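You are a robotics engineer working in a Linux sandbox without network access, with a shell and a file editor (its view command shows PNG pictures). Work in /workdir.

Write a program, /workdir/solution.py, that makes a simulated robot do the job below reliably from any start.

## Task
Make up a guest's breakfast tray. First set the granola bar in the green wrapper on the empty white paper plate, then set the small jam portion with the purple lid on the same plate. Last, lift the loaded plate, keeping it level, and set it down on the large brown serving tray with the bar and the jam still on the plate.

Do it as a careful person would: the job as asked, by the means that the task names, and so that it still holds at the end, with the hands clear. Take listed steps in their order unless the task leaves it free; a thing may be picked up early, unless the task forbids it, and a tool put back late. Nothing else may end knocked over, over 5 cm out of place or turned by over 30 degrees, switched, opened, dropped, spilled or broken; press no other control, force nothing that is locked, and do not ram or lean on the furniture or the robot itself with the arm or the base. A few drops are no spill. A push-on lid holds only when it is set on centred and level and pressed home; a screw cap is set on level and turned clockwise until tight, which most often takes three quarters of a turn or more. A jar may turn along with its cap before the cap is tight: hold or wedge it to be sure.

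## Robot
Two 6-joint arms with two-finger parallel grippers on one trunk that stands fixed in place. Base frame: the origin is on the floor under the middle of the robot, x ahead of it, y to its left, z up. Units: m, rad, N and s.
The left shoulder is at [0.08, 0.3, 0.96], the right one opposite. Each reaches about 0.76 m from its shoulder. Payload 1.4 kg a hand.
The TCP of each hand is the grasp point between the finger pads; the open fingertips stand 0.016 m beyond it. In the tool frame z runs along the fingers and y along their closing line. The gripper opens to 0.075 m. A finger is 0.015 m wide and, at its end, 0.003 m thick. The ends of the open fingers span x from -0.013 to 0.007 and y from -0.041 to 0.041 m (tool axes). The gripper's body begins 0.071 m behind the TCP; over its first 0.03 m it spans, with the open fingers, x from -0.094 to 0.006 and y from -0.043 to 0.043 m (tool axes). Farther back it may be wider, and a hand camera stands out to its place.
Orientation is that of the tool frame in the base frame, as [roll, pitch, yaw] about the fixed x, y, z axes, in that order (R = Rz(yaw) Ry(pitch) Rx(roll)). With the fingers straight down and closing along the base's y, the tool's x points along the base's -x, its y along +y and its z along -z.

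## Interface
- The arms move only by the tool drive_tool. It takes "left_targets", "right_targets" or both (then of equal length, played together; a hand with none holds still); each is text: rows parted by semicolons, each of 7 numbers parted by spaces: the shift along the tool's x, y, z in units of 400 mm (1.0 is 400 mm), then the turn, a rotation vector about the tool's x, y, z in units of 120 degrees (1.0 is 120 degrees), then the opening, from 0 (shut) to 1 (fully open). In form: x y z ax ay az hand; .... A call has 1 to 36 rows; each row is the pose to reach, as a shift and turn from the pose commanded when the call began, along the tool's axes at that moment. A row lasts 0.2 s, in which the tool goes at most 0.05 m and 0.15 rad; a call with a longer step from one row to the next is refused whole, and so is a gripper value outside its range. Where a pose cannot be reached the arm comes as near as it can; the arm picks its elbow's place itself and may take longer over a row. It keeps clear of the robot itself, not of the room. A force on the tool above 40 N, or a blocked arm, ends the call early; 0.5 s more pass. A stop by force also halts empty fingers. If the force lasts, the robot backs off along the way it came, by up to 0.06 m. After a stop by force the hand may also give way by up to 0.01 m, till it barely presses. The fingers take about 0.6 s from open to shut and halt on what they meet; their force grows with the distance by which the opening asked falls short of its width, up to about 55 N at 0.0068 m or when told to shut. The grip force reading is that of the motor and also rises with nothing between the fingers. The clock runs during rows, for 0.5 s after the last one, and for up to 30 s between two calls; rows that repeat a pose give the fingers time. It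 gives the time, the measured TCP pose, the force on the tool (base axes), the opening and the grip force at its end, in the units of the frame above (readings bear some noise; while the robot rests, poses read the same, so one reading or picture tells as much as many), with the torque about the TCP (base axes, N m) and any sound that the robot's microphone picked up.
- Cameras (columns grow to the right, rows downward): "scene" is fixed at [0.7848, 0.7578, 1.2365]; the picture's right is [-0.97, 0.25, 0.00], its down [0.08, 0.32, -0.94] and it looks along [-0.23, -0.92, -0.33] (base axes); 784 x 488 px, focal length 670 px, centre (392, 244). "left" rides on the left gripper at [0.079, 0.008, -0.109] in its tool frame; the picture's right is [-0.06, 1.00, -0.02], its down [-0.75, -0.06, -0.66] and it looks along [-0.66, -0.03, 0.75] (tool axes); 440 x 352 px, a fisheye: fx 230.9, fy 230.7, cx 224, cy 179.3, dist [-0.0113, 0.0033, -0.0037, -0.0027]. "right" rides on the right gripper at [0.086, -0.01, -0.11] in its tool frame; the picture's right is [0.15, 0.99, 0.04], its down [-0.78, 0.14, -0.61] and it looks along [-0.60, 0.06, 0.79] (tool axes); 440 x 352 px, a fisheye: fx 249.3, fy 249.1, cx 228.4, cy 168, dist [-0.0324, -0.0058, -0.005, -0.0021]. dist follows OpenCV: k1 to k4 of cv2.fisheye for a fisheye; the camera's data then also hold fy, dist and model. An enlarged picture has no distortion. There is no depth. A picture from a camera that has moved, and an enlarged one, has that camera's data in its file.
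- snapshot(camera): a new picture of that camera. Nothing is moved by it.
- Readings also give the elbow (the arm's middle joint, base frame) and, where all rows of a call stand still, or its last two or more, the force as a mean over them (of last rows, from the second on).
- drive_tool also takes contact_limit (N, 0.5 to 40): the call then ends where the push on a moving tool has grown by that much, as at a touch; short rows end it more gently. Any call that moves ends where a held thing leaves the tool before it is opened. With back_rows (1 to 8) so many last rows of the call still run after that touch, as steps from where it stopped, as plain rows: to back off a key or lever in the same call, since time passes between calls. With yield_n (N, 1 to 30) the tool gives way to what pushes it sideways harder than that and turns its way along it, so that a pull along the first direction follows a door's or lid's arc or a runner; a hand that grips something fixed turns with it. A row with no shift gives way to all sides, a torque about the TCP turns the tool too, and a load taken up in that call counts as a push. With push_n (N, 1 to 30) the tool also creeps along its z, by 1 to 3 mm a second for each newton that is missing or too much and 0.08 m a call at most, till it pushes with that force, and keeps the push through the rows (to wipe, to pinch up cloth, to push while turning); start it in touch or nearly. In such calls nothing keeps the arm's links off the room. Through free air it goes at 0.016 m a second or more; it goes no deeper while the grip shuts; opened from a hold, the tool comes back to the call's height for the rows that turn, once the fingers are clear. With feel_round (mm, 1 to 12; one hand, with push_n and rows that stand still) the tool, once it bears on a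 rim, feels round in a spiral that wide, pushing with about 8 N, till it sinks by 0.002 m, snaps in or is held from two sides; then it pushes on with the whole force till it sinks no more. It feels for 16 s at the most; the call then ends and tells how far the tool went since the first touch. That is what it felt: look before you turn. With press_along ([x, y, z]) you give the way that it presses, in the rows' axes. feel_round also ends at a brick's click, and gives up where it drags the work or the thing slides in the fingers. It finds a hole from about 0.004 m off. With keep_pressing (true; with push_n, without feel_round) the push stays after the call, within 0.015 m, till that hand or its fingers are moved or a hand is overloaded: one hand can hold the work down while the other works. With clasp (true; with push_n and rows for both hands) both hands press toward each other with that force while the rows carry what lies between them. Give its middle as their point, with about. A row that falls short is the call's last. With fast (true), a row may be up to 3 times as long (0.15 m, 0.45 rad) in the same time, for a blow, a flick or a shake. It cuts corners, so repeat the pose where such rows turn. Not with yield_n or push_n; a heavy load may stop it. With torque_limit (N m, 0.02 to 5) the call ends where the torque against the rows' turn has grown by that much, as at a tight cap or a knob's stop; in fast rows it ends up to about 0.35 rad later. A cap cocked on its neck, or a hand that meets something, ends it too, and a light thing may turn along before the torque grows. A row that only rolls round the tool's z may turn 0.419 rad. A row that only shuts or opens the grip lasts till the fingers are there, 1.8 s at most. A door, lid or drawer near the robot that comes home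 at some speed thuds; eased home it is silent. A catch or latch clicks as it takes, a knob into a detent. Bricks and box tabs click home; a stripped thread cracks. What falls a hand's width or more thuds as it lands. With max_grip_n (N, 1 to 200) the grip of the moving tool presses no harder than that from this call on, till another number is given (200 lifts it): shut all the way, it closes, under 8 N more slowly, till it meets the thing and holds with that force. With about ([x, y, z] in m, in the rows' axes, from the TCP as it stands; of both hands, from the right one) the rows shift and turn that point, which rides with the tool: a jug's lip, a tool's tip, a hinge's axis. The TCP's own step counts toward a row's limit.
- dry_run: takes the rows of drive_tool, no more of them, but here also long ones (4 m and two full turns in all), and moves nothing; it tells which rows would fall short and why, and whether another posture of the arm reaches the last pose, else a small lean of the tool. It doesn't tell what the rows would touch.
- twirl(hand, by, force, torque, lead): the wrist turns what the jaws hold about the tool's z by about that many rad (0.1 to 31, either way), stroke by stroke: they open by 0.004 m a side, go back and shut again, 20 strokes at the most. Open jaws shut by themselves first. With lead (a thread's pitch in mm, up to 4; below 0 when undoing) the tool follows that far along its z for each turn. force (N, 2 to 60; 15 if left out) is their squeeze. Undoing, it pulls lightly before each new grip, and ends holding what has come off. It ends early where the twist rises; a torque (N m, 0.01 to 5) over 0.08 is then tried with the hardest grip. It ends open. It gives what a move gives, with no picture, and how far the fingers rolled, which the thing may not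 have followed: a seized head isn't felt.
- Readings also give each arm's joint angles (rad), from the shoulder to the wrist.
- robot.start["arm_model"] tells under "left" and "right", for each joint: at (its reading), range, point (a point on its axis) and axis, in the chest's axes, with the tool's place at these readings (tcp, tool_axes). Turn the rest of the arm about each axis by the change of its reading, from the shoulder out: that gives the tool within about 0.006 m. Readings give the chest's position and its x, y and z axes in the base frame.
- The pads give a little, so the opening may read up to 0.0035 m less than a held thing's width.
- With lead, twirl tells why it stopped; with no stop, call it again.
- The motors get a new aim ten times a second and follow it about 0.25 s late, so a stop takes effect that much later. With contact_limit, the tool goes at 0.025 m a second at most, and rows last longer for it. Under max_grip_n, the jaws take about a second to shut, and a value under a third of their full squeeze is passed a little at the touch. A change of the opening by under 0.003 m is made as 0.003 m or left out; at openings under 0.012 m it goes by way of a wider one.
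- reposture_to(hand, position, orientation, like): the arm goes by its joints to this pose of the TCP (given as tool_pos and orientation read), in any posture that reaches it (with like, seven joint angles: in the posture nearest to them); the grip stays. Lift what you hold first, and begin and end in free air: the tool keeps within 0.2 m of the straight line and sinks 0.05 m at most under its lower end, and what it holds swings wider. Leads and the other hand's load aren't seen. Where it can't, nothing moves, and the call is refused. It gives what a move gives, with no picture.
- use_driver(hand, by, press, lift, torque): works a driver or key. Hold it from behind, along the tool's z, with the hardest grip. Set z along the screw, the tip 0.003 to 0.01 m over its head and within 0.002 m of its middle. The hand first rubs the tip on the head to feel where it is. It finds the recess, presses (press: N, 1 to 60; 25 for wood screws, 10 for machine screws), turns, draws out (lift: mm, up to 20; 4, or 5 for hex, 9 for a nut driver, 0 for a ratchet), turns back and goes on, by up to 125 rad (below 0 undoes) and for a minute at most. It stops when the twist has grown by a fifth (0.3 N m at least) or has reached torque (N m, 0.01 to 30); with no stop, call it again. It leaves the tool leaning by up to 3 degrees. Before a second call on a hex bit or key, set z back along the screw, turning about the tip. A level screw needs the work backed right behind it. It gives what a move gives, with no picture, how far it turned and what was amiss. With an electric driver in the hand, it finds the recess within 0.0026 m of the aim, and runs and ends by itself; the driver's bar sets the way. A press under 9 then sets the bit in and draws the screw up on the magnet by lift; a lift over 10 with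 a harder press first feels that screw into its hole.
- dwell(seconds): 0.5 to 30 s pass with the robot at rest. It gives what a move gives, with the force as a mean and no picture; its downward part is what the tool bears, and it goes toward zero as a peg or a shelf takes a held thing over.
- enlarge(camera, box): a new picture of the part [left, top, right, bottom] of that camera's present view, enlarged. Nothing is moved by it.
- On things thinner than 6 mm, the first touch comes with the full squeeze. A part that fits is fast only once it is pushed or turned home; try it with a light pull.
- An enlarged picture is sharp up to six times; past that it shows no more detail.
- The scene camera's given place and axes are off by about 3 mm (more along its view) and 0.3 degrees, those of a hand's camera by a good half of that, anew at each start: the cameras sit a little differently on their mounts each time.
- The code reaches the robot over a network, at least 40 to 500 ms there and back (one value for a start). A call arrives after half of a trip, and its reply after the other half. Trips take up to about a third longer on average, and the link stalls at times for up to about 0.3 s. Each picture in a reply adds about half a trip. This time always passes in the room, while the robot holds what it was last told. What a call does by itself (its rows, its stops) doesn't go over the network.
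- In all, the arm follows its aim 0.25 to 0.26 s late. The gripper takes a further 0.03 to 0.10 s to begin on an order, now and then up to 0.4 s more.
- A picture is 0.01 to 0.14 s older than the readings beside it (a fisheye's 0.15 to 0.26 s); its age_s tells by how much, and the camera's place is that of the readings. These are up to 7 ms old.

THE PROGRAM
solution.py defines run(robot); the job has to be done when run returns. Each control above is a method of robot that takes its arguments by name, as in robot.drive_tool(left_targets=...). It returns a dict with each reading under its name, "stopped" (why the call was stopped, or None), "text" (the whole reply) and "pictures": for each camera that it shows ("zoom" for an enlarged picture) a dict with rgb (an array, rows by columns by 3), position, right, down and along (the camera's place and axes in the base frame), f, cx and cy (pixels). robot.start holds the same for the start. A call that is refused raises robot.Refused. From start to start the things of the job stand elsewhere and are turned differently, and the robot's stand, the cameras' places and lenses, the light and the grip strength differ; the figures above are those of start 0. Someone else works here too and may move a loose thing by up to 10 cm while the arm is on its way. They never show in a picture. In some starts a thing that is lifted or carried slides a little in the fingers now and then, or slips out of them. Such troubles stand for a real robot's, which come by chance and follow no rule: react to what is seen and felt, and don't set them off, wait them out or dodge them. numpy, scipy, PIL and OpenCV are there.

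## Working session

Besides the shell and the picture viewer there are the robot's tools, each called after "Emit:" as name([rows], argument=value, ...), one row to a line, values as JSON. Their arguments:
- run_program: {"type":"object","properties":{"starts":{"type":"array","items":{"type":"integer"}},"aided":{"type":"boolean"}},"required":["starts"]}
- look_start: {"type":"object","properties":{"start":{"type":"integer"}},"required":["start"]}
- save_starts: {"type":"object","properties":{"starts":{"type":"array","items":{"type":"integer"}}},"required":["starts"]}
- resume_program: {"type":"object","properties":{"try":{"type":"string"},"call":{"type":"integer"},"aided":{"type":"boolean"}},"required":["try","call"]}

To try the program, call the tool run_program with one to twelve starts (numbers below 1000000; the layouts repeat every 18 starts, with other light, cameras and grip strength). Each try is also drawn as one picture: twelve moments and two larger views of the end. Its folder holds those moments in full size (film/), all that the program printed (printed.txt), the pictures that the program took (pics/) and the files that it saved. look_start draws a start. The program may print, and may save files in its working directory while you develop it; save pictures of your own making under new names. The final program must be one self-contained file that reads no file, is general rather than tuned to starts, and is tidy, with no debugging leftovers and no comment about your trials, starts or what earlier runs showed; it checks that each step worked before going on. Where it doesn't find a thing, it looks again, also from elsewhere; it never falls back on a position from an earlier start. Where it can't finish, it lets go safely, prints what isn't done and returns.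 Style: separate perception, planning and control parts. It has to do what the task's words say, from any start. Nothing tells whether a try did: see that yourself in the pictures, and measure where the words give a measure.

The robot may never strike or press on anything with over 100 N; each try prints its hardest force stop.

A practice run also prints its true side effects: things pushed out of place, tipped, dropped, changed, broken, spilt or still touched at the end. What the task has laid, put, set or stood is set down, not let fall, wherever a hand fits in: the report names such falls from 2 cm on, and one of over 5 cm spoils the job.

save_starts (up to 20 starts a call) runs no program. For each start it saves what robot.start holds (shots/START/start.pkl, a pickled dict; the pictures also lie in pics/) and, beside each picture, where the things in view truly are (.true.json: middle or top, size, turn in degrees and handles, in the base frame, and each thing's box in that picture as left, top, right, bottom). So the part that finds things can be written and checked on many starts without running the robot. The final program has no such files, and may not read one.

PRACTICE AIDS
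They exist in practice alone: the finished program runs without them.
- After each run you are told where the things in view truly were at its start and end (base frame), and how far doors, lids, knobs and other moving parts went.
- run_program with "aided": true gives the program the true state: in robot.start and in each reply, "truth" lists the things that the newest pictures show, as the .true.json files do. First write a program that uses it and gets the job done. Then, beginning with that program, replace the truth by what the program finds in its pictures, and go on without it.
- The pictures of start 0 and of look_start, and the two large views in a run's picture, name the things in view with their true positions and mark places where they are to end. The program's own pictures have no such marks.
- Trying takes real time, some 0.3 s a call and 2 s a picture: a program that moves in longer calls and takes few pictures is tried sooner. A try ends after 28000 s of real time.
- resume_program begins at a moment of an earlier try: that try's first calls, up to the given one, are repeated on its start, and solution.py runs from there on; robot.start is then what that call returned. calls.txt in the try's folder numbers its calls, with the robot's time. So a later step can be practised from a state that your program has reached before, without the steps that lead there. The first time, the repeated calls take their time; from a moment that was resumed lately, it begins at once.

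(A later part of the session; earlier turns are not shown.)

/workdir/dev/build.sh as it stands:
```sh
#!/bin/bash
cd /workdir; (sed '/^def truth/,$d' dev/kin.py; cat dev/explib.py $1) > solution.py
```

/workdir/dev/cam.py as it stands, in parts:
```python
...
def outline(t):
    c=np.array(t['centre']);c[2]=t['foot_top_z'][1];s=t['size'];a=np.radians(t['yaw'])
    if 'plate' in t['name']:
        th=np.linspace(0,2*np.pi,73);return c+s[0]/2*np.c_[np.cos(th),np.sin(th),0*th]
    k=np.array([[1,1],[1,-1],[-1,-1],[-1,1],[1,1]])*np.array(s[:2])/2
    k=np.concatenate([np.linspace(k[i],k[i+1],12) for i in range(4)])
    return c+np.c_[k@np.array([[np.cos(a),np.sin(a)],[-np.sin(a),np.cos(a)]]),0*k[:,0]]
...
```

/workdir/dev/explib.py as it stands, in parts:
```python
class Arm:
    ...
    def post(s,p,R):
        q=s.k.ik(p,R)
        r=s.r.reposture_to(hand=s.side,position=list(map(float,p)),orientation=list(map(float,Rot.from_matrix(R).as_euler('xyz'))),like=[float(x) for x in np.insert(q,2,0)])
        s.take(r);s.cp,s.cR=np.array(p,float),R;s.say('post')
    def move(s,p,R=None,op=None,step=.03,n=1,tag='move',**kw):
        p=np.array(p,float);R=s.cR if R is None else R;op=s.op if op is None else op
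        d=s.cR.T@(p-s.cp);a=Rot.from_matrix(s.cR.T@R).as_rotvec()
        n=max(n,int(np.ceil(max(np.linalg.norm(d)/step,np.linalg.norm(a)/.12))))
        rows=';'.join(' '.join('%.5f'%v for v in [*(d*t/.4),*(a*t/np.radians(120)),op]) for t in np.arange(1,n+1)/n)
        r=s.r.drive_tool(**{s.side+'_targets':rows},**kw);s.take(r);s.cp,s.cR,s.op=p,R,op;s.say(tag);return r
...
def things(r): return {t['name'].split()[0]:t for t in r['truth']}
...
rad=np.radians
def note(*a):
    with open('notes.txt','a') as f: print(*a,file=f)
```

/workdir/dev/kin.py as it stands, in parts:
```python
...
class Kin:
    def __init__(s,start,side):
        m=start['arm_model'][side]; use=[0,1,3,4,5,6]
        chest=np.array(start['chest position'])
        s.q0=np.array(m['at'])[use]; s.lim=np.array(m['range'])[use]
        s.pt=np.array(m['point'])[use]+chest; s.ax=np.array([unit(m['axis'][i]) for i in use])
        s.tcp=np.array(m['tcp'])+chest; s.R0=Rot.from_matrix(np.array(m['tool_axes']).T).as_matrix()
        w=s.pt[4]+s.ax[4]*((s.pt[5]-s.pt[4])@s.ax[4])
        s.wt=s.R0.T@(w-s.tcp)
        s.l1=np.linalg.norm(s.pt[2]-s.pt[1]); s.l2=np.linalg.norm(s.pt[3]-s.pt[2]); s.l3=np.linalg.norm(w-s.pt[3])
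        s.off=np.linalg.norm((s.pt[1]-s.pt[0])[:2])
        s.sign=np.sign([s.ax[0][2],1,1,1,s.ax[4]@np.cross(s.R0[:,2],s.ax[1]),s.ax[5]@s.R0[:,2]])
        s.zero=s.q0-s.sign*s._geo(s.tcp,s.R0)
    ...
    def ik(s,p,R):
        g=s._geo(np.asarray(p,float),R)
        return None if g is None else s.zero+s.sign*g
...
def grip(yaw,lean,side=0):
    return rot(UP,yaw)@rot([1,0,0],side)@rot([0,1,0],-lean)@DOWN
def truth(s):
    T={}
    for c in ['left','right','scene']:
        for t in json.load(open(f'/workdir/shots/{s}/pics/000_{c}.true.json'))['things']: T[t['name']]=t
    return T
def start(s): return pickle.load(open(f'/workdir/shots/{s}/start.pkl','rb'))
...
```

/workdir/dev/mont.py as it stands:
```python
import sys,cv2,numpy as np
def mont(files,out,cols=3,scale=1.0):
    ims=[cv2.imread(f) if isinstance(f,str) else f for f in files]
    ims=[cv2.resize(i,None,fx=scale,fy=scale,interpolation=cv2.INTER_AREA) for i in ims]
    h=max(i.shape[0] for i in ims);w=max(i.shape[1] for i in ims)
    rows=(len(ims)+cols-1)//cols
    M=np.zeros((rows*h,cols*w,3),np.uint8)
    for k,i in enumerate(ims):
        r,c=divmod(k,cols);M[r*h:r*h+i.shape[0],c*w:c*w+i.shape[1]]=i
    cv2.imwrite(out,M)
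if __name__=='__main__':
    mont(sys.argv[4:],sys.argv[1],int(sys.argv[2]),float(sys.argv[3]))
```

View /workdir/dev/m1.png

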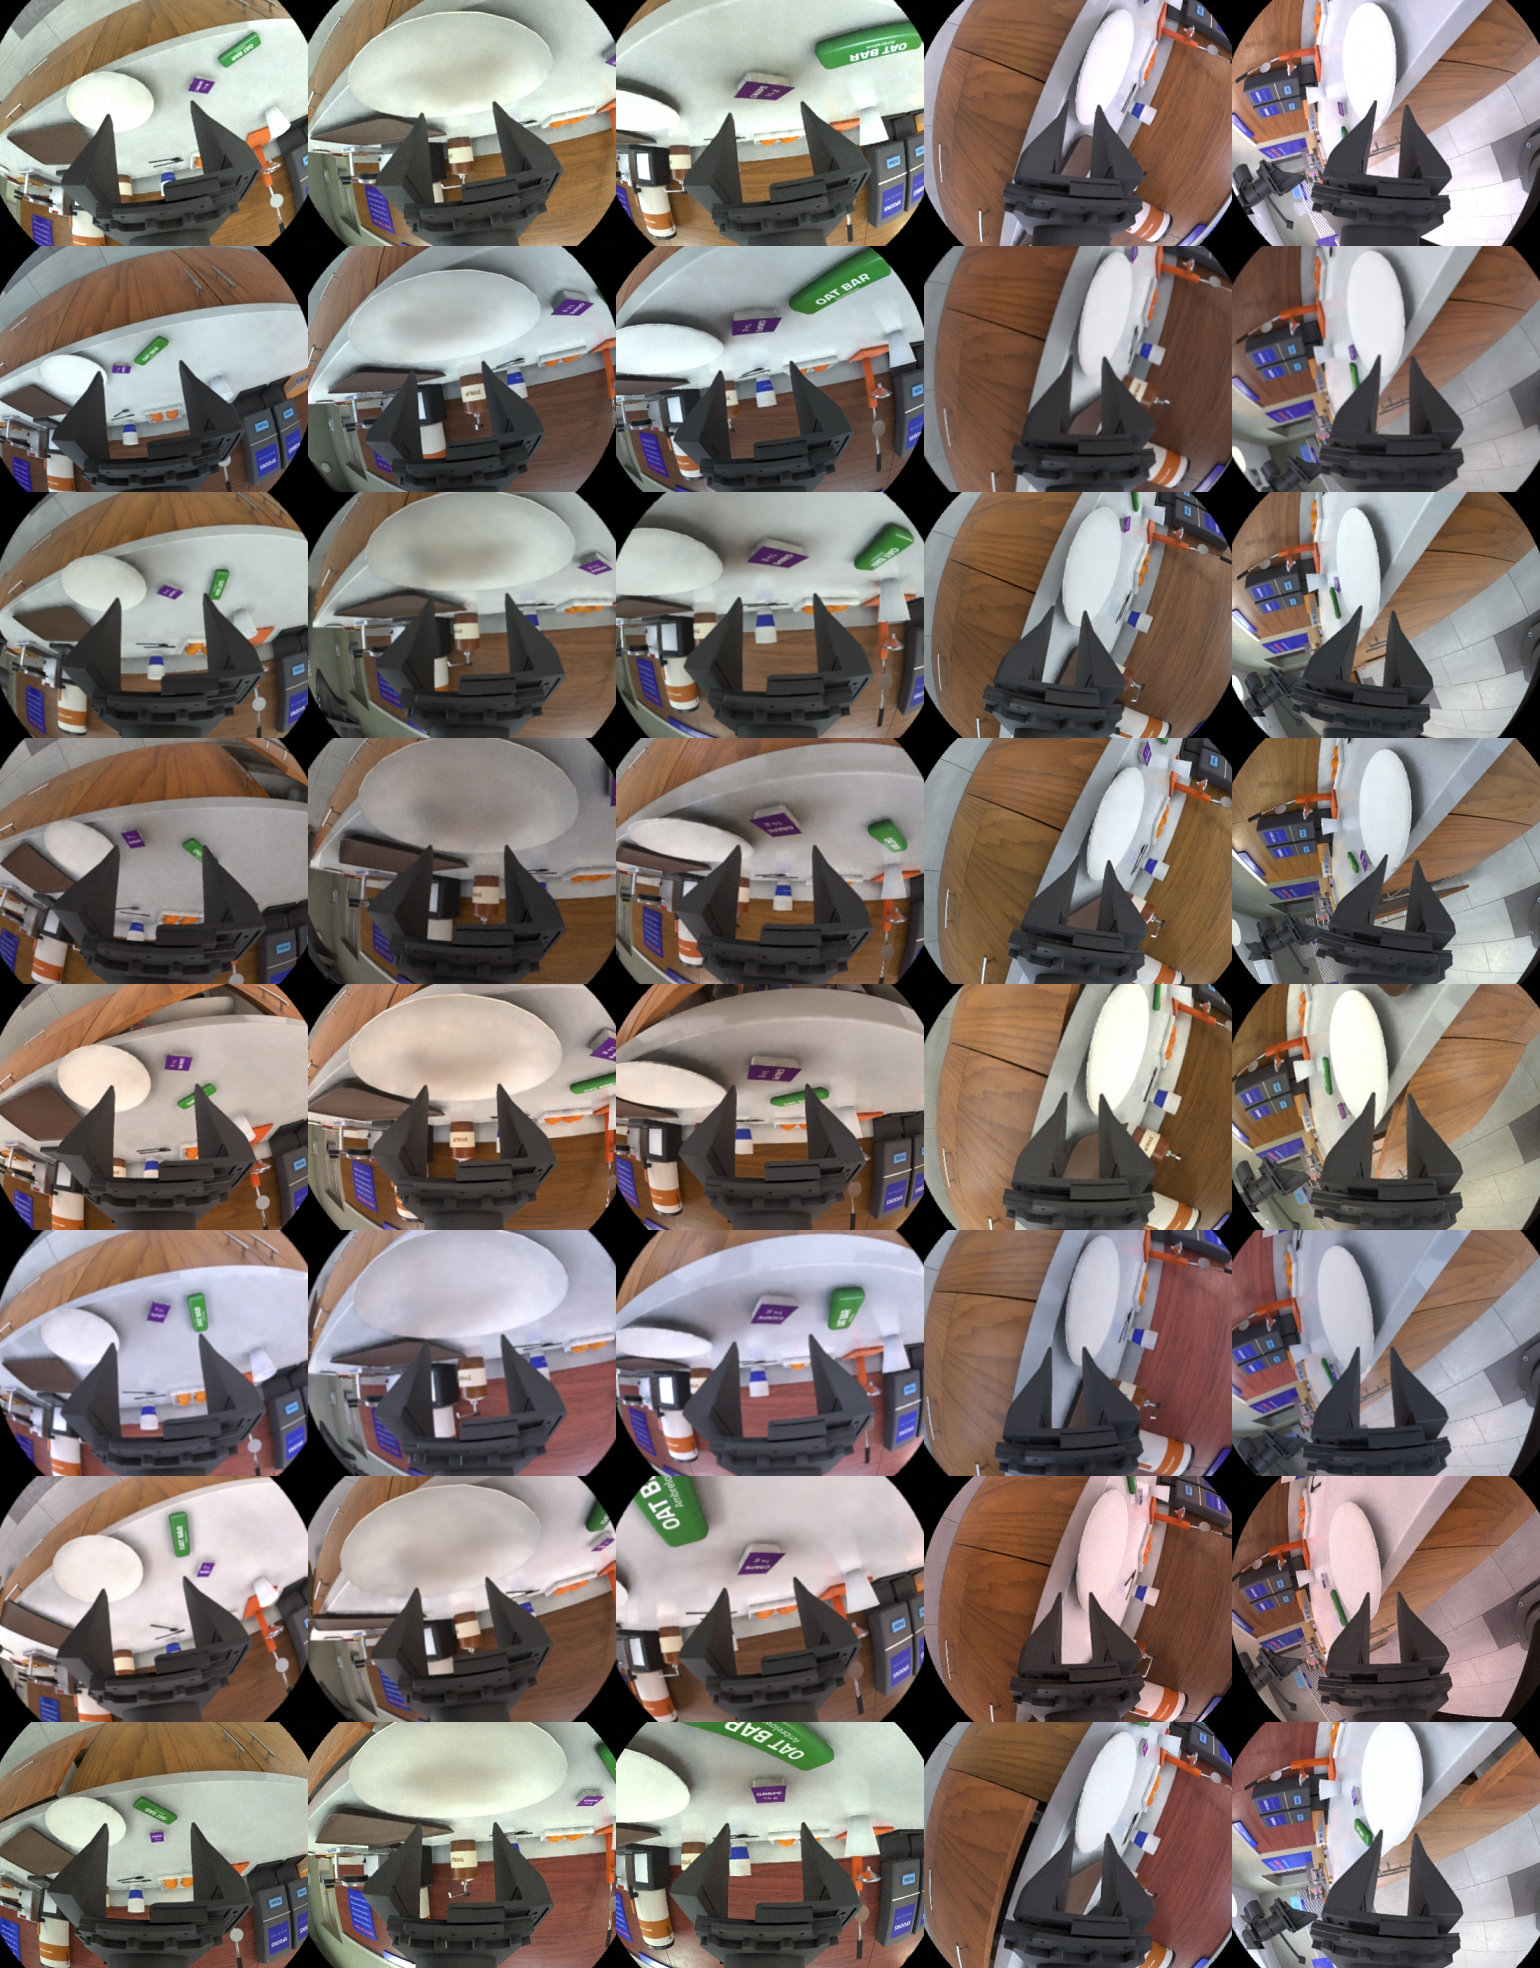

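View /workdir/dev/m2.png

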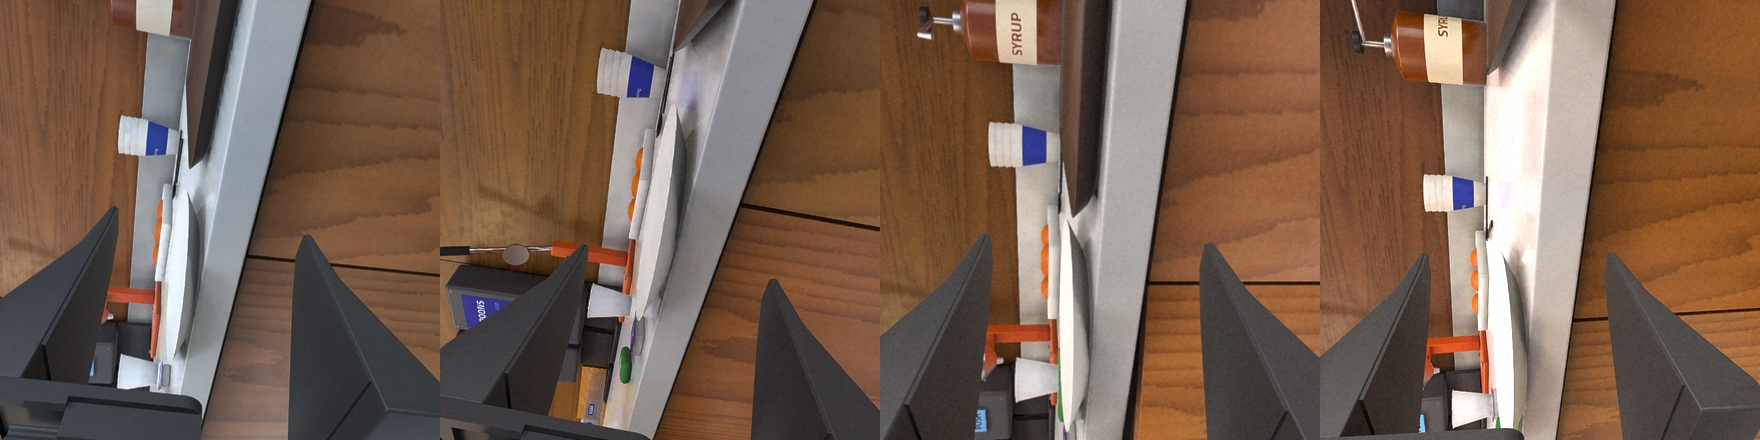

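```bash
mkdir -p /workdir/dev/src; cd /workdir/dev; cat > src/a_geometry.py <<'E'
"""Set the granola bar and the jam on the paper plate, then the plate on the serving tray.

The arms' readings are off by several degrees, so every approach is guided by the hand's own
camera: the outlines of the things in a picture tell where the hand truly is against them.
"""
from dataclasses import dataclass
from itertools import product

import cv2
import numpy as np
from scipy.optimize import least_squares
from scipy.spatial.transform import Rotation

# ======================================================================================
# Geometry
# ======================================================================================

AHEAD, LEFT, UP = np.eye(3)
FINGERS_DOWN = np.diag([-1.0, 1.0, -1.0])
DEG = np.pi / 180


def turn(vector):
    """Rotation matrix of a rotation vector (or a stack of them)."""
    return Rotation.from_rotvec(vector).as_matrix()


def rotvec(matrix):
    return Rotation.from_matrix(matrix).as_rotvec()


def unit(v):
    return v / (np.linalg.norm(v, axis=-1, keepdims=True) + 1e-12)


def heading(angle):
    return np.array([np.cos(angle), np.sin(angle), 0.0])


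def bearing(v):
    return np.arctan2(v[1], v[0])


def span(v):
    """Level length of a vector."""
    return np.hypot(v[..., 0], v[..., 1])


def wrap(angle, period=2 * np.pi):
    return (angle + period / 2) % period - period / 2


@dataclass
class Pose:
    """A rigid frame: its origin and its axes as columns."""
    p: np.ndarray
    R: np.ndarray

    def __call__(self, points):
        return np.asarray(points) @ self.R.T + self.p

    def __matmul__(self, other):
        return Pose(self(other.p), self.R @ other.R)

    def inverse(self):
        return Pose(-self.R.T @ self.p, self.R.T)

    def shifted(self, by):
        return Pose(self.p + by, self.R)

    def toward(self, other, part):
        return Pose(self.p + part * (other.p - self.p),
                    self.R @ turn(part * rotvec(self.R.T @ other.R)))


class Kinematics:
    """Closed-form model of one arm: a swivel, three parallel hinges and a two-joint wrist."""
    JOINTS = [0, 1, 3, 4, 5, 6]

    def __init__(self, start, side):
        model, chest = start["arm_model"][side], np.array(start["chest position"])
        self.rest = np.array(model["at"])[self.JOINTS]
        self.limits = np.array(model["range"])[self.JOINTS]
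        self.points = np.array(model["point"])[self.JOINTS] + chest
        self.axes = unit(np.array(model["axis"])[self.JOINTS])
        self.tool = Pose(np.array(model["tcp"]) + chest, turn(rotvec(np.array(model["tool_axes"]).T)))
        self.base = self.points[0]
        points, axes = self.points, self.axes
        wrist = points[4] + axes[4] * ((points[5] - points[4]) @ axes[4])
        self.wrist = self.tool.inverse()(wrist)
        self.links = np.linalg.norm(np.diff([*points[1:4], wrist], axis=0), axis=1)
        along = self.tool.R[:, 2]
        self.signs = np.sign([axes[0, 2], 1, 1, 1, axes[4] @ np.cross(along, axes[1]), axes[5] @ along])
        self.zero = np.zeros(6)
        self.zero = self.rest - self.solve(self.tool.p, self.tool.R)[0]

    def solve(self, p, R):
        """Joint angles for tool poses (stacks allowed), and the reach that is left to spare."""
        upper, fore, hand = self.links
        wrist = p + R @ self.wrist - self.base
        swivel = np.arctan2(wrist[..., 1], wrist[..., 0])
        local = turn(-swivel[..., None] * UP) @ R
        slope = np.arctan2(local[..., 0, 2], local[..., 2, 2]) % (2 * np.pi)
        out = span(wrist) - hand * np.sin(slope) - span(self.points[1] - self.base)
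        high = wrist[..., 2] - hand * np.cos(slope) - (self.points[1] - self.base)[2]
        reach = np.hypot(out, high)
        elbow = np.arccos(np.clip((reach ** 2 - upper ** 2 - fore ** 2) / (2 * upper * fore), -1, 1))
        shoulder = np.arctan2(out, high) - np.arctan2(fore * np.sin(elbow), upper + fore * np.cos(elbow))
        pin = np.sin(slope)[..., None] * local[..., 2, :] - np.cos(slope)[..., None] * local[..., 0, :]
        angles = np.stack([swivel, shoulder, elbow, slope - shoulder - elbow,
                           np.arcsin(np.clip(local[..., 1, 2], -1, 1)),
                           np.arctan2(pin[..., 1], -pin[..., 0])], axis=-1)
        return self.zero + self.signs * angles, upper + fore - reach

    def slack(self, p, R):
        """About how many metres the poses lie inside what the arm can do (below 0: outside)."""
        angles, spare = self.solve(p, R)
        room = np.minimum(angles - self.limits[:, 0], self.limits[:, 1] - angles).min(axis=-1)
        return np.minimum(spare, 0.15 * room)

    def forward(self, angles):
        """The tool's pose, and each joint's twist (turn, then shift at the origin) as a column."""
        moved, twists = Pose(np.zeros(3), np.eye(3)), []
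        for point, axis, change in zip(self.points, self.axes, angles - self.rest):
            now = moved.R @ axis
            twists.append([*now, *np.cross(moved(point), now)])
            spin = turn(axis * change)
            moved = moved @ Pose(point - spin @ point, spin)
        return moved @ self.tool, np.array(twists).T


# The gripper, in tool axes. A finger's corners are given with y counted from its inner face.
FULL_OPENING = 0.075
FINGERTIP = np.array([[x, y, 0.016] for x in (-0.004, 0.007) for y in (0, 0.003)])
FINGER = np.array([*FINGERTIP, [0.007, 0, -0.06], [0.007, 0.028, -0.06], [0.007, 0.028, -0.047],
                   [-0.05, 0.028, -0.05], [-0.06, 0, -0.06]])
PALM = np.array(list(product((-0.094, 0.008), (-0.055, 0.055), (-0.05, -0.13))))


def finger_points(corners, width):
    """These corners on both fingers at the given opening, one array a finger."""
    return [(corners + LEFT * width / 2) * [1, side, 1] for side in (1, -1)]


E
cat > src/b_perception.py <<'E'
# ======================================================================================
# Perception
# ======================================================================================

PLATE_RADIUS, PLATE_HEIGHT = 0.1075, 0.017
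TRAY_SIZE = np.array([0.4, 0.3, 0.018])
BAR_SIZE = np.array([0.11, 0.035, 0.016])
JAM_SIZE = np.array([0.05, 0.038, 0.014])


def plate_shape():
    return np.array([PLATE_RADIUS * heading(a) + PLATE_HEIGHT * UP for a in np.arange(72) * 5 * DEG])


def tray_shape(corner=0.025):
    ring = []
    for k, signs in enumerate([(1, 1, 2), (-1, 1, 2), (-1, -1, 2), (1, -1, 2)]):
        centre = (TRAY_SIZE / 2 - [corner, corner, 0]) * signs
        ring += [centre + corner * heading(a * DEG) for a in np.linspace(90 * k, 90 * k + 90, 7)]
    ring = np.array(ring + ring[:1])
    way = np.r_[0, np.cumsum(span(np.diff(ring, axis=0)))]
    even = np.linspace(0, way[-1], 72, endpoint=False)
    return np.stack([np.interp(even, way, ring[:, k]) for k in range(3)], axis=1)


def bar_shape(rounding=0.006):
    ball = unit(np.array([d for d in product((0, 0.45, 1), repeat=3) if max(d) == 1]))
    corner = BAR_SIZE / 2 - rounding + rounding * ball
    return np.concatenate([corner * signs for signs in product((-1, 1), repeat=3)]) + UP * BAR_SIZE / 2


def jam_shape():
    return np.array([JAM_SIZE * [x, y, 1] for x in (-0.5, 0.5) for y in (-0.5, 0.5)])


X, Y, Z, YAW, SCALE, TILT_X, TILT_Y = range(7)


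def placed(shape, state):
    """A shape's points in the base frame, for one state or a stack of them."""
    state = np.asarray(state)
    tilt = np.stack([state[..., TILT_X], state[..., TILT_Y], 0 * state[..., X]], axis=-1)
    axes = turn(tilt) @ turn(state[..., YAW, None] * UP)
    return state[..., None, :3] + state[..., SCALE, None, None] * (shape @ np.swapaxes(axes, -1, -2))


def undo(twist, points):
    """Points as a camera would see them that truly sits off its read place by this twist."""
    return (points - twist[..., None, 3:]) @ turn(twist[..., :3])


class View:
    """One picture with its camera."""
    BINS = 24

    def __init__(self, picture):
        self.data = picture
        self.rgb = picture["rgb"].astype(np.float32)
        self.size = np.array(self.rgb.shape[1::-1])
        self.camera = Pose(np.array(picture["position"]),
                           np.array([picture[k] for k in ("right", "down", "along")]).T)
        self.focal = np.array([picture["f"], picture.get("fy", picture["f"])])
        self.centre = np.array([picture["cx"], picture["cy"]])
        self.fisheye = picture.get("model") == "fisheye"
        self.hidden = np.ones(self.rgb.shape[:2], np.uint8)
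        self.hidden[3:-3, 3:-3] = 0
        if self.fisheye:
            unlit = (cv2.blur(self.rgb.max(axis=2), (5, 5)) < 9).astype(np.uint8)
            self.hidden |= cv2.dilate(unlit, np.ones((13, 13), np.uint8))
        self.edge_maps = {}

    def project(self, points):
        d = (points - self.camera.p) @ self.camera.R
        off = span(d) + 1e-9
        angle = np.arctan2(off, d[..., 2])
        if self.fisheye:
            radius = angle * np.polyval([*self.data["dist"][::-1], 1], np.minimum(angle, 1.2) ** 2)
        else:
            radius = np.tan(np.minimum(angle, 1.4))
        return self.centre + self.focal * d[..., :2] * (radius / off)[..., None]

    def rays(self, pixels):
        """Unit directions (base frame) through these pixels."""
        flat = (np.asarray(pixels, float) - self.centre) / self.focal
        radius = span(flat) + 1e-9
        if self.fisheye:
            table = np.linspace(0, 1.2, 100)
            angle = np.interp(radius, table * np.polyval([*self.data["dist"][::-1], 1], table ** 2), table)
        else:
            angle = np.arctan(radius)
        sideways = flat * (np.sin(angle) / radius)[..., None]
        return np.concatenate([sideways, np.cos(angle)[..., None]], axis=-1) @ self.camera.R.T

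    def index(self, pixels):
        whole = np.clip(np.rint(pixels), 0, self.size - 1).astype(int)
        return whole[..., 1], whole[..., 0]

    def shows(self, pixels):
        return self.hidden[self.index(pixels)] == 0

    def hide(self, points, margin=5):
        """Mark the picture of a convex body as covering what lies behind it."""
        hull = cv2.convexHull(np.rint(self.project(points)).astype(np.int32))
        cv2.fillConvexPoly(self.hidden, hull, 1)
        cv2.polylines(self.hidden, [hull], True, 1, 2 * margin)

    def brightness(self):
        return np.log(cv2.GaussianBlur(self.rgb.mean(axis=2), (0, 0), 1.0) + 20)

    def edges(self, spread):
        """For each direction, how clearly the picture darkens that way within `spread` pixels."""
        if spread not in self.edge_maps:
            if spread == 0:
                down, across = np.gradient(-self.brightness())
                strength, angle = np.hypot(across, down), np.arctan2(down, across)
                strength = strength ** 2 / (strength ** 2 + 0.008 ** 2)
                maps = [strength * np.maximum(np.cos(angle - k * 2 * np.pi / self.BINS), 0) ** 16
                        for k in range(self.BINS)]
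            else:
                disc = cv2.getStructuringElement(cv2.MORPH_ELLIPSE, (2 * spread + 1,) * 2)
                maps = [cv2.GaussianBlur(cv2.dilate(cv2.GaussianBlur(m, (0, 0), 1.2), disc), (0, 0), spread / 2)
                        for m in self.edges(0)]
            self.edge_maps[spread] = np.array(maps, np.float32)
        return self.edge_maps[spread]


def outward(ring):
    """Outward normals of closed rings of pixels."""
    along = unit(np.roll(ring, -1, axis=-2) - np.roll(ring, 1, axis=-2))
    normals = along[..., ::-1] * [1, -1]
    facing = (normals * (ring - ring.mean(axis=-2, keepdims=True))).sum(axis=(-1, -2), keepdims=True)
    return normals * np.sign(facing)


def ring_score(view, ring, polarity, spread):
    """The share of a ring that runs along edges: darker outside (polarity 1) or inside (-1)."""
    normals = polarity * outward(ring)
    bins = np.rint(np.arctan2(normals[..., 1], normals[..., 0]) * view.BINS / (2 * np.pi)).astype(int)
    shown = view.shows(ring)
    response = view.edges(spread)[(bins % view.BINS, *view.index(ring))]
    return np.where(shown, response, 0.2).mean(axis=-1)


def search_ring(view, ring_of, unknowns, polarity, tries):
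    """The best ring among ring_of(z), for z about standard normal: coarse to fine, by sampling."""
    random = np.random.default_rng(0)
    guesses = random.normal(size=(tries, unknowns)) * random.uniform(0.3, 1.3, (tries, 1))
    for spread, keep in ((8, 60), (8, 50), (4, 40), (4, 30), (2, 25), (2, 20), (1, 15), (1, 15), (0, 15), (0, 15)):
        score = ring_score(view, ring_of(guesses), polarity, spread) - 0.002 * (guesses ** 2).sum(axis=1)
        best = guesses[np.argsort(-score)[:keep]]
        a, b, c = best[random.integers(keep, size=(3, 700))]
        offspring = a + random.uniform(0, 0.8, (700, 1)) * (b - c)
        guesses = np.concatenate([best, offspring + 0.01 * (spread + 1) * random.normal(size=a.shape)])
    return guesses[0]


class EdgeMatch:
    """Points of a brightness edge that lie near a ring of pixels."""

    def __init__(self, view, ring, polarity, reach):
        self.normals = outward(ring)
        steps = np.arange(-reach - 1, reach + 1.01, 0.25)
        tangents = self.normals[:, ::-1] * [-1, 1]
        grid = ring[:, None] + steps[:, None] * self.normals[:, None]
        light = view.brightness()
        profile = np.mean([cv2.remap(light, (grid + k * tangents[:, None]).astype(np.float32), None,
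                                     cv2.INTER_CUBIC) for k in (-2, -1, 0, 1, 2)], axis=0)
        fall = polarity * (profile[:, :-8] - profile[:, 8:]) / 2
        peak = fall.argmax(axis=1)
        self.pixels = ring + steps[4:-4][peak, None] * self.normals
        self.used = ((peak > 0) & (peak < fall.shape[1] - 1) & (fall.max(axis=1) > 0.005)
                     & view.shows(self.pixels) & view.shows(ring))

    def errors(self, pixels):
        return ((pixels - self.pixels) * self.normals).sum(axis=1)[self.used]


class PatchMatch:
    """The convex outline of a patch of colour, as its extent in each of many directions."""
    WAYS = np.array([heading(a * DEG)[:2] for a in range(0, 360, 10)])

    def __init__(self, view, outline):
        self.outline = outline
        extent = outline @ self.WAYS.T
        self.extent = extent.max(axis=0)
        covered = cv2.dilate(view.hidden, np.ones((5, 5), np.uint8))[view.index(outline)] > 0
        self.used = ~((extent > self.extent - 0.5) & covered[:, None]).any(axis=0)
        self.middle = (outline.min(axis=0) + outline.max(axis=0)) / 2

    def errors(self, pixels):
        return ((pixels @ self.WAYS.T).max(axis=0) - self.extent)[self.used]


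def colour_patches(view, colour, white):
    """Outlines of the green or purple patches in a picture, given the counter's colour in it."""
    rgb = cv2.GaussianBlur(view.rgb, (0, 0), 0.7) / white
    red, green, blue = np.moveaxis(rgb, 2, 0)
    if colour == "green":
        tint = green - np.maximum(red, blue)
        sure = tint > 0.03 + 0.16 * green
    else:
        tint = (0.4 * red + 0.6 * blue) - green
        sure = (tint > 0.03 + 0.09 * green) & (red - green > 0.15 * (blue - green)) & (blue - green > 1.1 * (red - green))
    sure = cv2.morphologyEx((sure & (view.hidden == 0)).astype(np.uint8), cv2.MORPH_CLOSE, np.ones((5, 5), np.uint8))
    count, labels, boxes, _ = cv2.connectedComponentsWithStats(sure)
    patches = []
    for label in 1 + np.argsort(-boxes[1:, 4])[:8]:
        left, top, wide, tall, area = boxes[label]
        if area < 20:
            break
        window = np.s_[max(top - 4, 0):top + tall + 4, max(left - 4, 0):left + wide + 4]
        core = (labels[window] == label).astype(np.uint8)
        cue = tint[window] / (rgb[window].mean(axis=2) + 0.6)
        level = 0.4 * np.median(cue[core > 0])
        cue = cue * cv2.dilate(core, np.ones((5, 5), np.uint8))
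        fine = cv2.resize(cue.astype(np.float32), None, fx=4, fy=4, interpolation=cv2.INTER_LINEAR) > level
        hull = cv2.convexHull(cv2.findNonZero(fine.astype(np.uint8)))[:, 0]
        patches.append(PatchMatch(view, (hull - 1.5) / 4 + [window[1].start, window[0].start]))
    return patches


E
cat > lib.py <<'E'
import glob,pickle,json,sys,time
for _f in sorted(glob.glob('/workdir/dev/src/*.py')): exec(compile(open(_f).read(),_f,'exec'))
from mont import mont
from kin import truth
np.set_printoptions(suppress=True,linewidth=200,precision=4)
def tstate(t):
    s=np.array([*t['centre'][:2],t['foot_top_z'][0],np.radians(t['yaw']),1,0,0])
    if 'jam' in t['name']: s[YAW]+=np.pi/2; s[SCALE]=t['size'][1]/.046; s[Z]=t['foot_top_z'][1]-s[SCALE]*JAM_SIZE[2]
    return s
NAMES={'bar':'granola bar','jam':'jam portion','plate':'paper plate','tray':'serving tray'}
def dots(im,uv,col,k=1):
    for u in np.reshape(uv,(-1,2)):
        if abs(u).max()<3000: cv2.circle(im,(int(round((u[0]+.5)*k-.5)),int(round((u[1]+.5)*k-.5))),1 if k>1 else 0,col,-1)
E
cat > t1.py <<'E'
from lib import *
SH={'bar':bar_shape(),'jam':jam_shape(),'plate':plate_shape(),'tray':tray_shape()}
out=[];ims=[]
for s in (1,2,4,11,13,14,24,33):
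    L=pickle.load(open(f'../runs/006_start{s}/log.pkl','rb'));st=pickle.load(open(f'../runs/006_start{s}/start.pkl','rb'))
    T={k:tstate(truth(s)[n]) for k,n in NAMES.items()}
    K={h:Kinematics(st,h) for h in('left','right')}
    for p in L[:-2]:
        if p['cam']=='scene': continue
        t0=time.time()
        v=View(p);tool=Pose(p['tp'],p['tR'])
        for b in [*finger_points(FINGER,p['w']),PALM]: v.hide(tool(b))
        k=K[p['side']];J=k.forward(p['q'])[1]; B=J*2*DEG
        def und(tw,P):
            c=v.camera.p; sh=tw[...,3:]+np.cross(tw[...,:3],c)
            return (P-c-sh[...,None,:])@turn(tw[...,:3])+c
        P=placed(SH['plate'],T['plate'])
        z=search_ring(v,lambda z:v.project(und(z@B.T,P[::2])),6,1,3000)
        pr=lambda n,z:v.project(und(B@z,placed(SH[n],T[n])))
        ring=pr('plate',z); white=np.median(v.rgb[v.index(ring+12*outward(ring))],axis=0)
        inn=(ring*.8+.2*ring.mean(0)); white=np.median(v.rgb[v.index(inn[v.shows(inn)])],axis=0)
        M={}
        for n,c in(('bar','green'),('jam','purple')):
            ps=colour_patches(v,c,white);m=pr(n,z).mean(0)
            ps=[q for q in ps if np.linalg.norm(q.middle-m)<25 and q.used.mean()>.9]
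            if ps: M[n]=ps[0]
        for reach in(3,2):
            M['plate']=EdgeMatch(v,pr('plate',z),1,reach)
            z=least_squares(lambda z:np.concatenate([z*.5]+[m.errors(pr(n,z))/.7 for n,m in M.items()]),z,loss='soft_l1').x
        tw=B@z;dp=tw[3:]+np.cross(tw[:3],tool.p)
        out.append(dict(s=s,side=p['side'],tag=p['tag'],q=p['q'],J=J,tw=tw,tp=tool.p,dp=dp,z=z*2,res={n:m.errors(pr(n,z)) for n,m in M.items()},score=ring_score(v,pr('plate',z),1,0)))
        if s in(2,11): print(s,p['side'][0],p['tag'][:3],'dq',(z*2).round(1),'dp',(dp*1e3).round(),'rot',(tw[:3]/DEG).round(1),'sc %.2f'%out[-1]['score'],'%.1fs'%(time.time()-t0))
        im=p['rgb'][...,::-1].copy();im[v.hidden>0,0]=160
        for n in SH: dots(im,pr(n,z),(0,0,255))
        ims.append(im)
pickle.dump(out,open('t1.pkl','wb'))
for n in('plate','bar','jam'):
    r=[o['res'][n] for o in out if n in o['res']];print(n,len(r),'mean',np.percentile([x.mean() for x in r],[5,50,95]),'sd',np.percentile([x.std() for x in r],[5,50,95,100]))
sc=np.array([o['score'] for o in out]);print(np.sort(sc)[:12])
mont([ims[i] for i in np.argsort(sc)[:8]],'m1.png',4)
E
python3 t1.py
```

```text
2 l sur dq [ 1.2 -4.9  4.9 -3.1  0.5 -0.9] dp [-9. -5. 12.] rot [ 0.2 -3.3 -1.9] sc 0.56 0.3s
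2 r sur dq [ 1.3 -0.8 -0.2  0.3  1.4 -0. ] dp [-3.  5.  6.] rot [-1.2 -0.9  0.8] sc 0.73 0.3s
2 l pla dq [ 0.6 -4.5  7.3 -4.8  0.1 -2.4] dp [-7. -1.  8.] rot [ 0.5 -2.6 -2.3] sc 0.74 0.3s
2 l pla dq [ 0.7 -5.5 10.9 -7.8  0.  -2.6] dp [-2. -5.  5.] rot [ 0.3 -3.  -2.5] sc 0.74 0.3s
2 l jam dq [ 1.1 -4.1  6.3 -4.9  1.2 -2.1] dp [-6. -5. 10.] rot [ 1.4 -3.3 -1.9] sc 0.67 0.3s
2 l jam dq [ 0.7 -5.7  9.5 -6.7  0.4 -2.4] dp [-6. -3. 11.] rot [ 1.  -3.3 -2.1] sc 0.62 0.3s
2 l bar dq [ 1.6 -5.2  5.8 -3.1  2.4 -1.4] dp [-14.  -5.  14.] rot [ 2.2 -2.9 -1. ] sc 0.63 0.3s
2 l bar dq [ 1.1 -5.3  7.1 -4.4  1.6 -2. ] dp [-12.  -2.  14.] rot [ 2.  -3.  -1.4] sc 0.60 0.3s
2 r sur dq [ 0.8  0.2 -1.7  1.   1.1 -0.7] dp [-0.  2.  6.] rot [-0.9 -1.   1.1] sc 0.78 0.3s
2 r rim dq [ 0.1 -1.7  0.2  0.7  0.6 -1.6] dp [-3. -2.  8.] rot [-1.4 -1.4  0.4] sc 0.78 0.3s
2 r rim dq [ 0.  -1.9  0.6  0.5  0.5 -1.6] dp [-2. -2.  8.] rot [-1.3 -1.4  0.4] sc 0.71 0.3s
2 r rim dq [ 0.7 -1.8  1.   0.7  1.5 -0.2] dp [-7. -2.  5.] rot [-0.8 -0.6 -0.4] sc 0.78 0.3s
2 r rim dq [ 0.9 -1.8  1.6  0.   1.6 -0.7] dp [-8. -1.  5.] rot [-1.2 -0.8 -0.1] sc 0.76 0.3s
11 l sur dq [ 0.6  2.2 -5.8  5.4  1.   3.7] dp [-5. -3. 10.] rot [0.1 1.8 3.3] sc 0.64 0.3s
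11 r sur dq [-1.  -0.5 -0.2  0.3 -3.  -0.9] dp [-2.  0.  4.] rot [ 2.5 -0.1  0.8] sc 0.72 0.3s
11 l pla dq [-0.5  1.4 -2.2  2.2 -0.7  0.8] dp [ 2.  2. -4.] rot [-0.2  1.8  0.6] sc 0.78 0.3s
11 l pla dq [-0.5  1.8 -3.1  2.8 -0.5  1.1] dp [ 1.  2. -4.] rot [-0.2  1.9  0.8] sc 0.68 0.3s
11 l jam dq [ 0.6  0.9 -1.4  1.7  1.   2.6] dp [-1. -4. -2.] rot [-0.7  1.4  2. ] sc 0.68 0.3s
11 l jam dq [ 0.3  0.9 -1.7  2.1  0.5  2.2] dp [-1. -3. -1.] rot [-0.7  1.6  1.7] sc 0.69 0.3s
11 l bar dq [ 0.2 -0.  -0.6  1.4  0.6  2.3] dp [-3. -2.  1.] rot [-1.2  0.8  1.8] sc 0.52 0.3s
11 l bar dq [ 0.1 -0.2 -0.6  1.8  0.3  2.1] dp [-4. -1.  2.] rot [-1.2  1.1  1.6] sc 0.40 0.3s
11 r sur dq [-0.2 -1.1  0.7  0.1 -2.   0.7] dp [-6.  3.  4.] rot [ 2.   0.7 -0.2] sc 0.77 0.2s
11 r rim dq [ 0.2 -2.2  0.9  1.1 -0.8  0.2] dp [-9.  1.  6.] rot [ 0.6 -0.   0.7] sc 0.82 0.3s
11 r rim dq [ 0.2 -2.7  1.3  1.2 -0.7  0.2] dp [-9.  1.  7.] rot [0.6 0.1 0.7] sc 0.78 0.3s
11 r rim dq [ 0.3 -1.2  0.6  0.8 -0.4  0.8] dp [-6.  1.  1.] rot [0.6 0.6 0.3] sc 0.79 0.3s
11 r rim dq [ 0.2  0.2  0.5 -1.1 -0.4  0.7] dp [-1.  2. -2.] rot [0.9 0.1 0.1] sc 0.74 0.3s
plate 104 mean [-0.3266 -0.0229  0.0844] sd [0.1729 0.331  0.6526 0.7419]
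bar 35 mean [0.2785 0.8732 1.5141] sd [0.308  0.6558 1.3328 1.4057]
jam 63 mean [-0.2829  0.2687  0.7845] sd [0.3436 0.654  1.0848 3.3639]
[0.268  0.2861 0.3203 0.3664 0.3871 0.396  0.3973 0.4192 0.4225 0.4252 0.4505 0.4657]
numpy/_core/fromnumeric.py:3860: RuntimeWarning: Mean of empty slice.
  return _methods._mean(a, axis=axis, dtype=dtype,
numpy/_core/_methods.py:136: RuntimeWarning: invalid value encountered in divide
  ret = um.true_divide(
```

View /workdir/dev/m1.png

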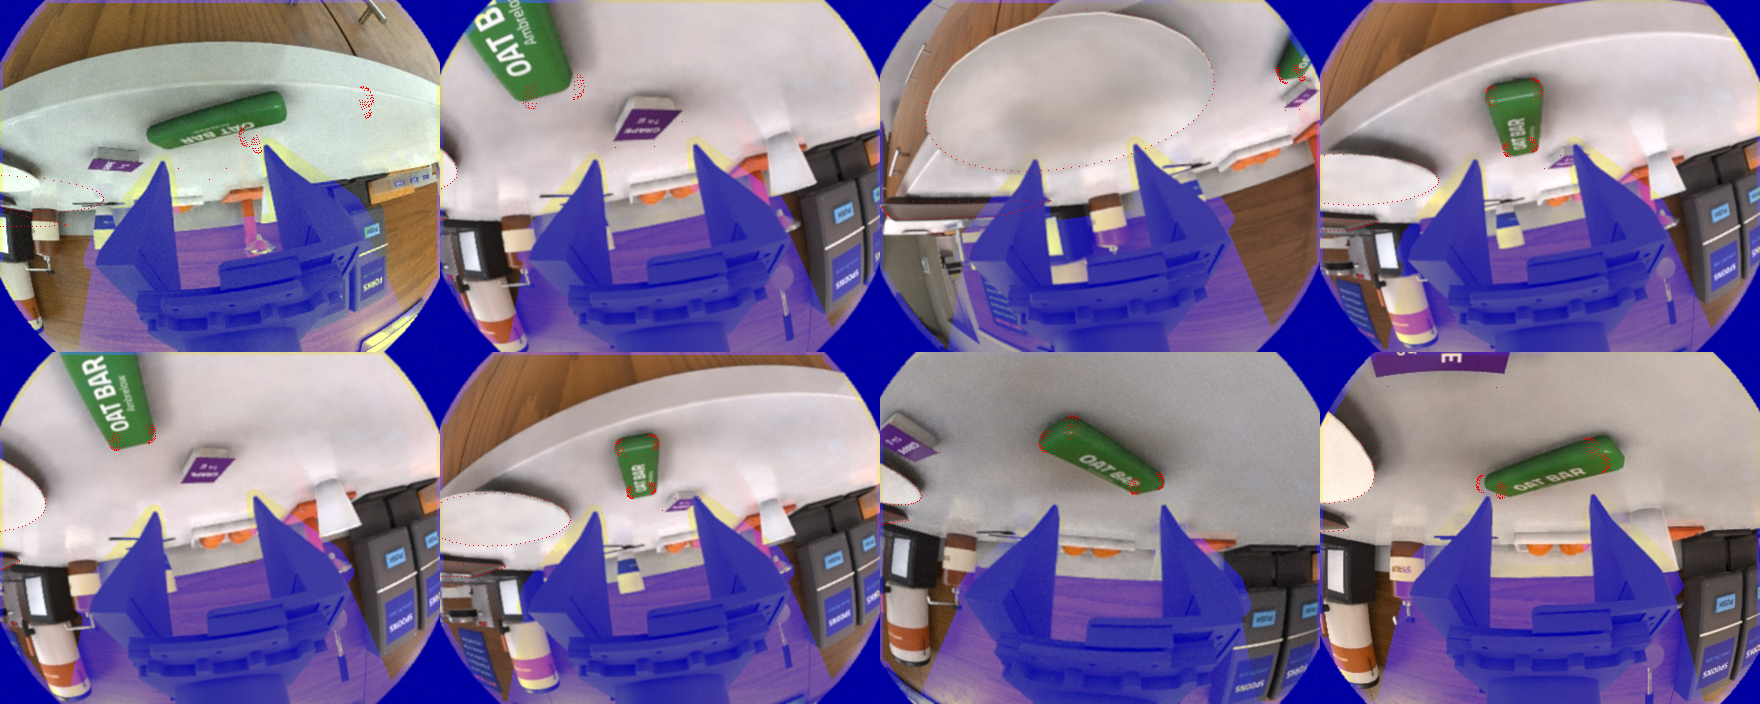

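```bash
cd /workdir/dev; cat > t2.py <<'E'
from lib import *
O=[o for o in pickle.load(open('t1.pkl','rb')) if o['score']>.6]
st=pickle.load(open('../runs/006_start1/start.pkl','rb'));K={h:Kinematics(st,h) for h in('left','right')}
def blocks(o):
    tool,J=K[o['side']].forward(o['q']);p=tool.p
    Jt=np.vstack([J[:3],J[3:]+np.cross(J[:3].T,p).T]);Z3=np.zeros((3,3))
    return Jt,np.vstack([tool.R,Z3]),np.vstack([Z3,tool.R]),np.vstack([Z3,np.eye(3)])
G={}
for o in O: G.setdefault((o['s'],o['side']),[]).append((blocks(o),np.r_[o['tw'][:3],o['dp']]))
def nll(x):
    s=np.exp(x);t=0
    for g in G.values():
        A=np.vstack([np.hstack([b[0][:,:3]*s[0]*DEG,b[0][:,3:]*s[1]*DEG,b[1]*s[2]*DEG,b[2]*s[3]*1e-3,b[3]*s[4]*1e-3]) for b,y in g]);y=np.concatenate([y for b,y in g])
        C=A@A.T
        for i,(b,_) in enumerate(g): C[6*i:6*i+6,6*i:6*i+6]+=b[0]@b[0].T*(s[5]*DEG)**2+np.diag([(s[6]*DEG)**2]*3+[(s[7]*1e-3)**2]*3)
        t+=y@np.linalg.solve(C,y)+np.linalg.slogdet(C)[1]
    return t
from scipy.optimize import minimize
r=minimize(nll,np.zeros(8),method='Powell');print('arm joints, wrist joints, tool rot, tool shift, base shift, per-view joints, noise rot, noise pos',np.exp(r.x))
for k,g in G.items():
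    y=np.array([y for b,y in g]);print(k,len(g),'rot',(y[:,:3].mean(0)/DEG).round(1),(y[:,:3].std(0)/DEG).round(1),'dp',(y[:,3:].mean(0)*1e3).round(),(y[:,3:].std(0)*1e3).round(1))
# shapes from scene zooms
import lib
for s in (1,2,4,11,13,14,24,33):
    p=pickle.load(open(f'../runs/006_start{s}/log.pkl','rb'))[2];v=View(p);T={k:tstate(truth(s)[n]) for k,n in NAMES.items()}
    c=v.camera.p
    B=np.zeros((6,6));B[:3,:3]=np.eye(3)*.3*DEG;B[3:,3:]=np.eye(3)*.003
    und=lambda tw,P:(P-c-tw[...,None,3:])@turn(tw[...,:3])+c
    P=placed(plate_shape(),T['plate']);z=search_ring(v,lambda z:v.project(und(z@B.T,P[::2])),6,1,3000)
    ring=v.project(und(B@z,P));inn=(ring*.8+.2*ring.mean(0)); white=np.median(v.rgb[v.index(inn)],axis=0)
    M={'plate':EdgeMatch(v,ring,1,3)}
    for n,col in(('bar','green'),('jam','purple')):
        m=v.project(und(B@z,T[n][None,:3]))[0];ps=[q for q in colour_patches(v,col,white) if np.linalg.norm(q.middle-m)<50]
        if ps:M[n]=ps[0]
    def res(x):
        lib.BAR_SIZE=np.array([.11,.035,.016])+x[6:9]*.005
        lib.JAM_SIZE=np.array([.05,.038,.014])+np.r_[x[10:12],0]*.005
        SH={'plate':plate_shape(),'bar':bar_shape(.006+x[9]*.003),'jam':jam_shape()}
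        TT=dict(T);TT['bar']=T['bar']+np.r_[x[12:14]*.0005,0,x[14]*.005,0,0,0];TT['jam']=T['jam']+np.r_[x[15:17]*.0005,0,x[17]*.005,0,0,0]
        return np.concatenate([x]+[m.errors(v.project(und(B@x[:6],placed(SH[n],TT[n]))))/.7 for n,m in M.items()])
    r=least_squares(res,np.r_[z,np.zeros(12)],loss='soft_l1');res(r.x)
    print(s,list(M),'bar',lib.BAR_SIZE,round(.006+r.x[9]*.003,4),'jam',lib.JAM_SIZE,truth(s)['jam portion']['size'],round(r.cost),r.x[:6].round(1))
E
python3 t2.py
```

```text
arm joints, wrist joints, tool rot, tool shift, base shift, per-view joints, noise rot, noise pos [0.3921 1.7532 0.1127 1.9443 5.6619 0.     0.5799 2.6543]
(1, 'left') 3 rot [-0.6  1.7  0.9] [0.2 0.4 1.7] dp [-2.  4. -2.] [0.2 3.3 3. ]
(1, 'right') 6 rot [-0.5  0.1 -0.3] [0.2 0.2 0.3] dp [ 0. -1. -1.] [1.9 2.2 2.4]
(2, 'right') 6 rot [-1.1 -1.   0.4] [0.2 0.3 0.5] dp [-4. -0.  6.] [2.6 2.5 1.1]
(2, 'left') 6 rot [ 1.2 -3.  -1.9] [0.7 0.3 0.5] dp [-8. -3. 10.] [3.8 1.5 3.3]
(4, 'left') 4 rot [-0.1 -3.  -0.3] [0.4 0.3 0.2] dp [-5. -4.  9.] [1.1 0.3 1. ]
(4, 'right') 6 rot [ 3.3  1.4 -3. ] [0.6 0.9 1. ] dp [-1. -4.  3.] [3.4 3.4 4.6]
(11, 'left') 5 rot [-0.4  1.7  1.7] [0.3 0.2 0.9] dp [-1. -1. -0.] [2.3 2.6 5.1]
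(11, 'right') 6 rot [1.2 0.2 0.4] [0.8 0.3 0.4] dp [-5.  1.  3.] [3.1 0.9 3.3]
(13, 'left') 4 rot [1.9 4.1 3. ] [0.6 0.2 1.3] dp [-0. -0. -9.] [1.9 2.8 4.5]
(13, 'right') 6 rot [-2.7  1.7 -1.4] [0.3 0.5 0.7] dp [ 1. -4. -4.] [5.8 4.2 3.9]
(14, 'right') 6 rot [-0.7  1.1 -1.3] [0.3 0.9 0.9] dp [-2. -4. -2.] [9.1 2.6 1.8]
(14, 'left') 4 rot [0.6 0.2 1.1] [0.1 0.1 1.5] dp [-3. -3.  2.] [2.6 1.9 1.5]
(24, 'left') 1 rot [ 2.7  1.3 -2.8] [0. 0. 0.] dp [-4. -3.  2.] [0. 0. 0.]
(24, 'right') 6 rot [-2.3  0.7 -1. ] [0.3 0.6 0.4] dp [ 2. -5. -5.] [2.1 3.1 2.5]
(33, 'left') 4 rot [ 2.6 -2.5  1.3] [0.5 0.3 0.4] dp [-8. -3.  5.] [2.  0.7 2. ]
(33, 'right') 6 rot [-1.8 -4.2  2.1] [0.8 0.4 1.2] dp [-6.  4. 14.] [3.5 3.5 2.1]
1 ['plate', 'bar', 'jam'] bar [0.1077 0.0339 0.0153] 0.0073 jam [0.0503 0.0364 0.014 ] [0.036, 0.048, 0.014] 35 [-0.9 -0.1 -0.   0.1 -0.7  0.4]
2 ['plate', 'bar', 'jam'] bar [0.1133 0.0334 0.0149] 0.0109 jam [0.0501 0.037  0.014 ] [0.033, 0.045, 0.014] 35 [-1.6  0.5 -0.3  1.3 -0.3  0.9]
4 ['plate', 'bar', 'jam'] bar [0.1078 0.0315 0.0143] 0.0054 jam [0.0511 0.0371 0.014 ] [0.035, 0.048, 0.013] 26 [-1.2  0.9 -1.4 -0.5  0.2  2.1]
11 ['plate', 'bar', 'jam'] bar [0.1082 0.0339 0.014 ] 0.006 jam [0.0512 0.0379 0.014 ] [0.033, 0.045, 0.013] 15 [-0.6  0.9 -2.2  0.3  0.9  0.3]
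13 ['plate', 'bar', 'jam'] bar [0.1096 0.0353 0.0157] 0.0079 jam [0.0517 0.0378 0.014 ] [0.033, 0.044, 0.013] 30 [ 1.   0.3 -2.  -0.5 -1.5 -0.3]
14 ['plate', 'bar', 'jam'] bar [0.109  0.03   0.0149] 0.0058 jam [0.0505 0.0357 0.014 ] [0.032, 0.044, 0.013] 45 [-2.1  0.2  0.3  0.8  0.1  1.3]
24 ['plate', 'bar', 'jam'] bar [0.1101 0.0319 0.015 ] 0.0068 jam [0.0523 0.0374 0.014 ] [0.034, 0.045, 0.014] 109 [ 1.  -1.   0.8  0.4  0.1  1.4]
33 ['plate', 'bar', 'jam'] bar [0.1057 0.0314 0.0135] 0.0059 jam [0.0108 0.0371 0.014 ] [0.032, 0.043, 0.013] 262 [ 0.6  0.1  5.3 -8.   1.6  0.7]
```

```bash
cd /workdir; cat > dev/e3.py <<'E'
def run(robot):
    T=things(robot.start);L=Arm(robot,'left')
    h=T['paper']['foot_top_z'][0]
    L.move(L.cp,tag='zero')
    L.move([*L.p[:2],.99])
    R=grip(0,rad(40));g=np.array([.63,.33,h+.08])
    L.post(g,R);L.move(L.cp,tag='zero');L.move(L.cp,n=8,tag='wait')
    def settle(g,R,n=3):
        for i in range(n):
            L.move(L.cp+g-L.p,R@L.R.T@L.cR,tag='fix');note('   err',((L.p-g)*1e3).round(1),np.degrees(L.q-L.k.ik(g,R)).round(2))
    g=g-.04*UP;L.move(g,tag='down');L.move(g,n=8,tag='wait');settle(g,R)
    g=g+[.004,-.004,.003];settle(g,R,4)
    for i in range(13): L.move(L.cp-.003*UP,tag='step')
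    for i in range(7): L.move(L.cp+.003*UP,tag='up')
    L.move(g,tag='back')
    r=L.move(g-.04*UP,step=.004,contact_limit=4,tag='feel');note(r['text'][-420:])
    L.move(L.cp,tag='zero');L.move(g+.02*UP,tag='back')
E
dev/build.sh dev/e3.py
```

```text
(no output)
```

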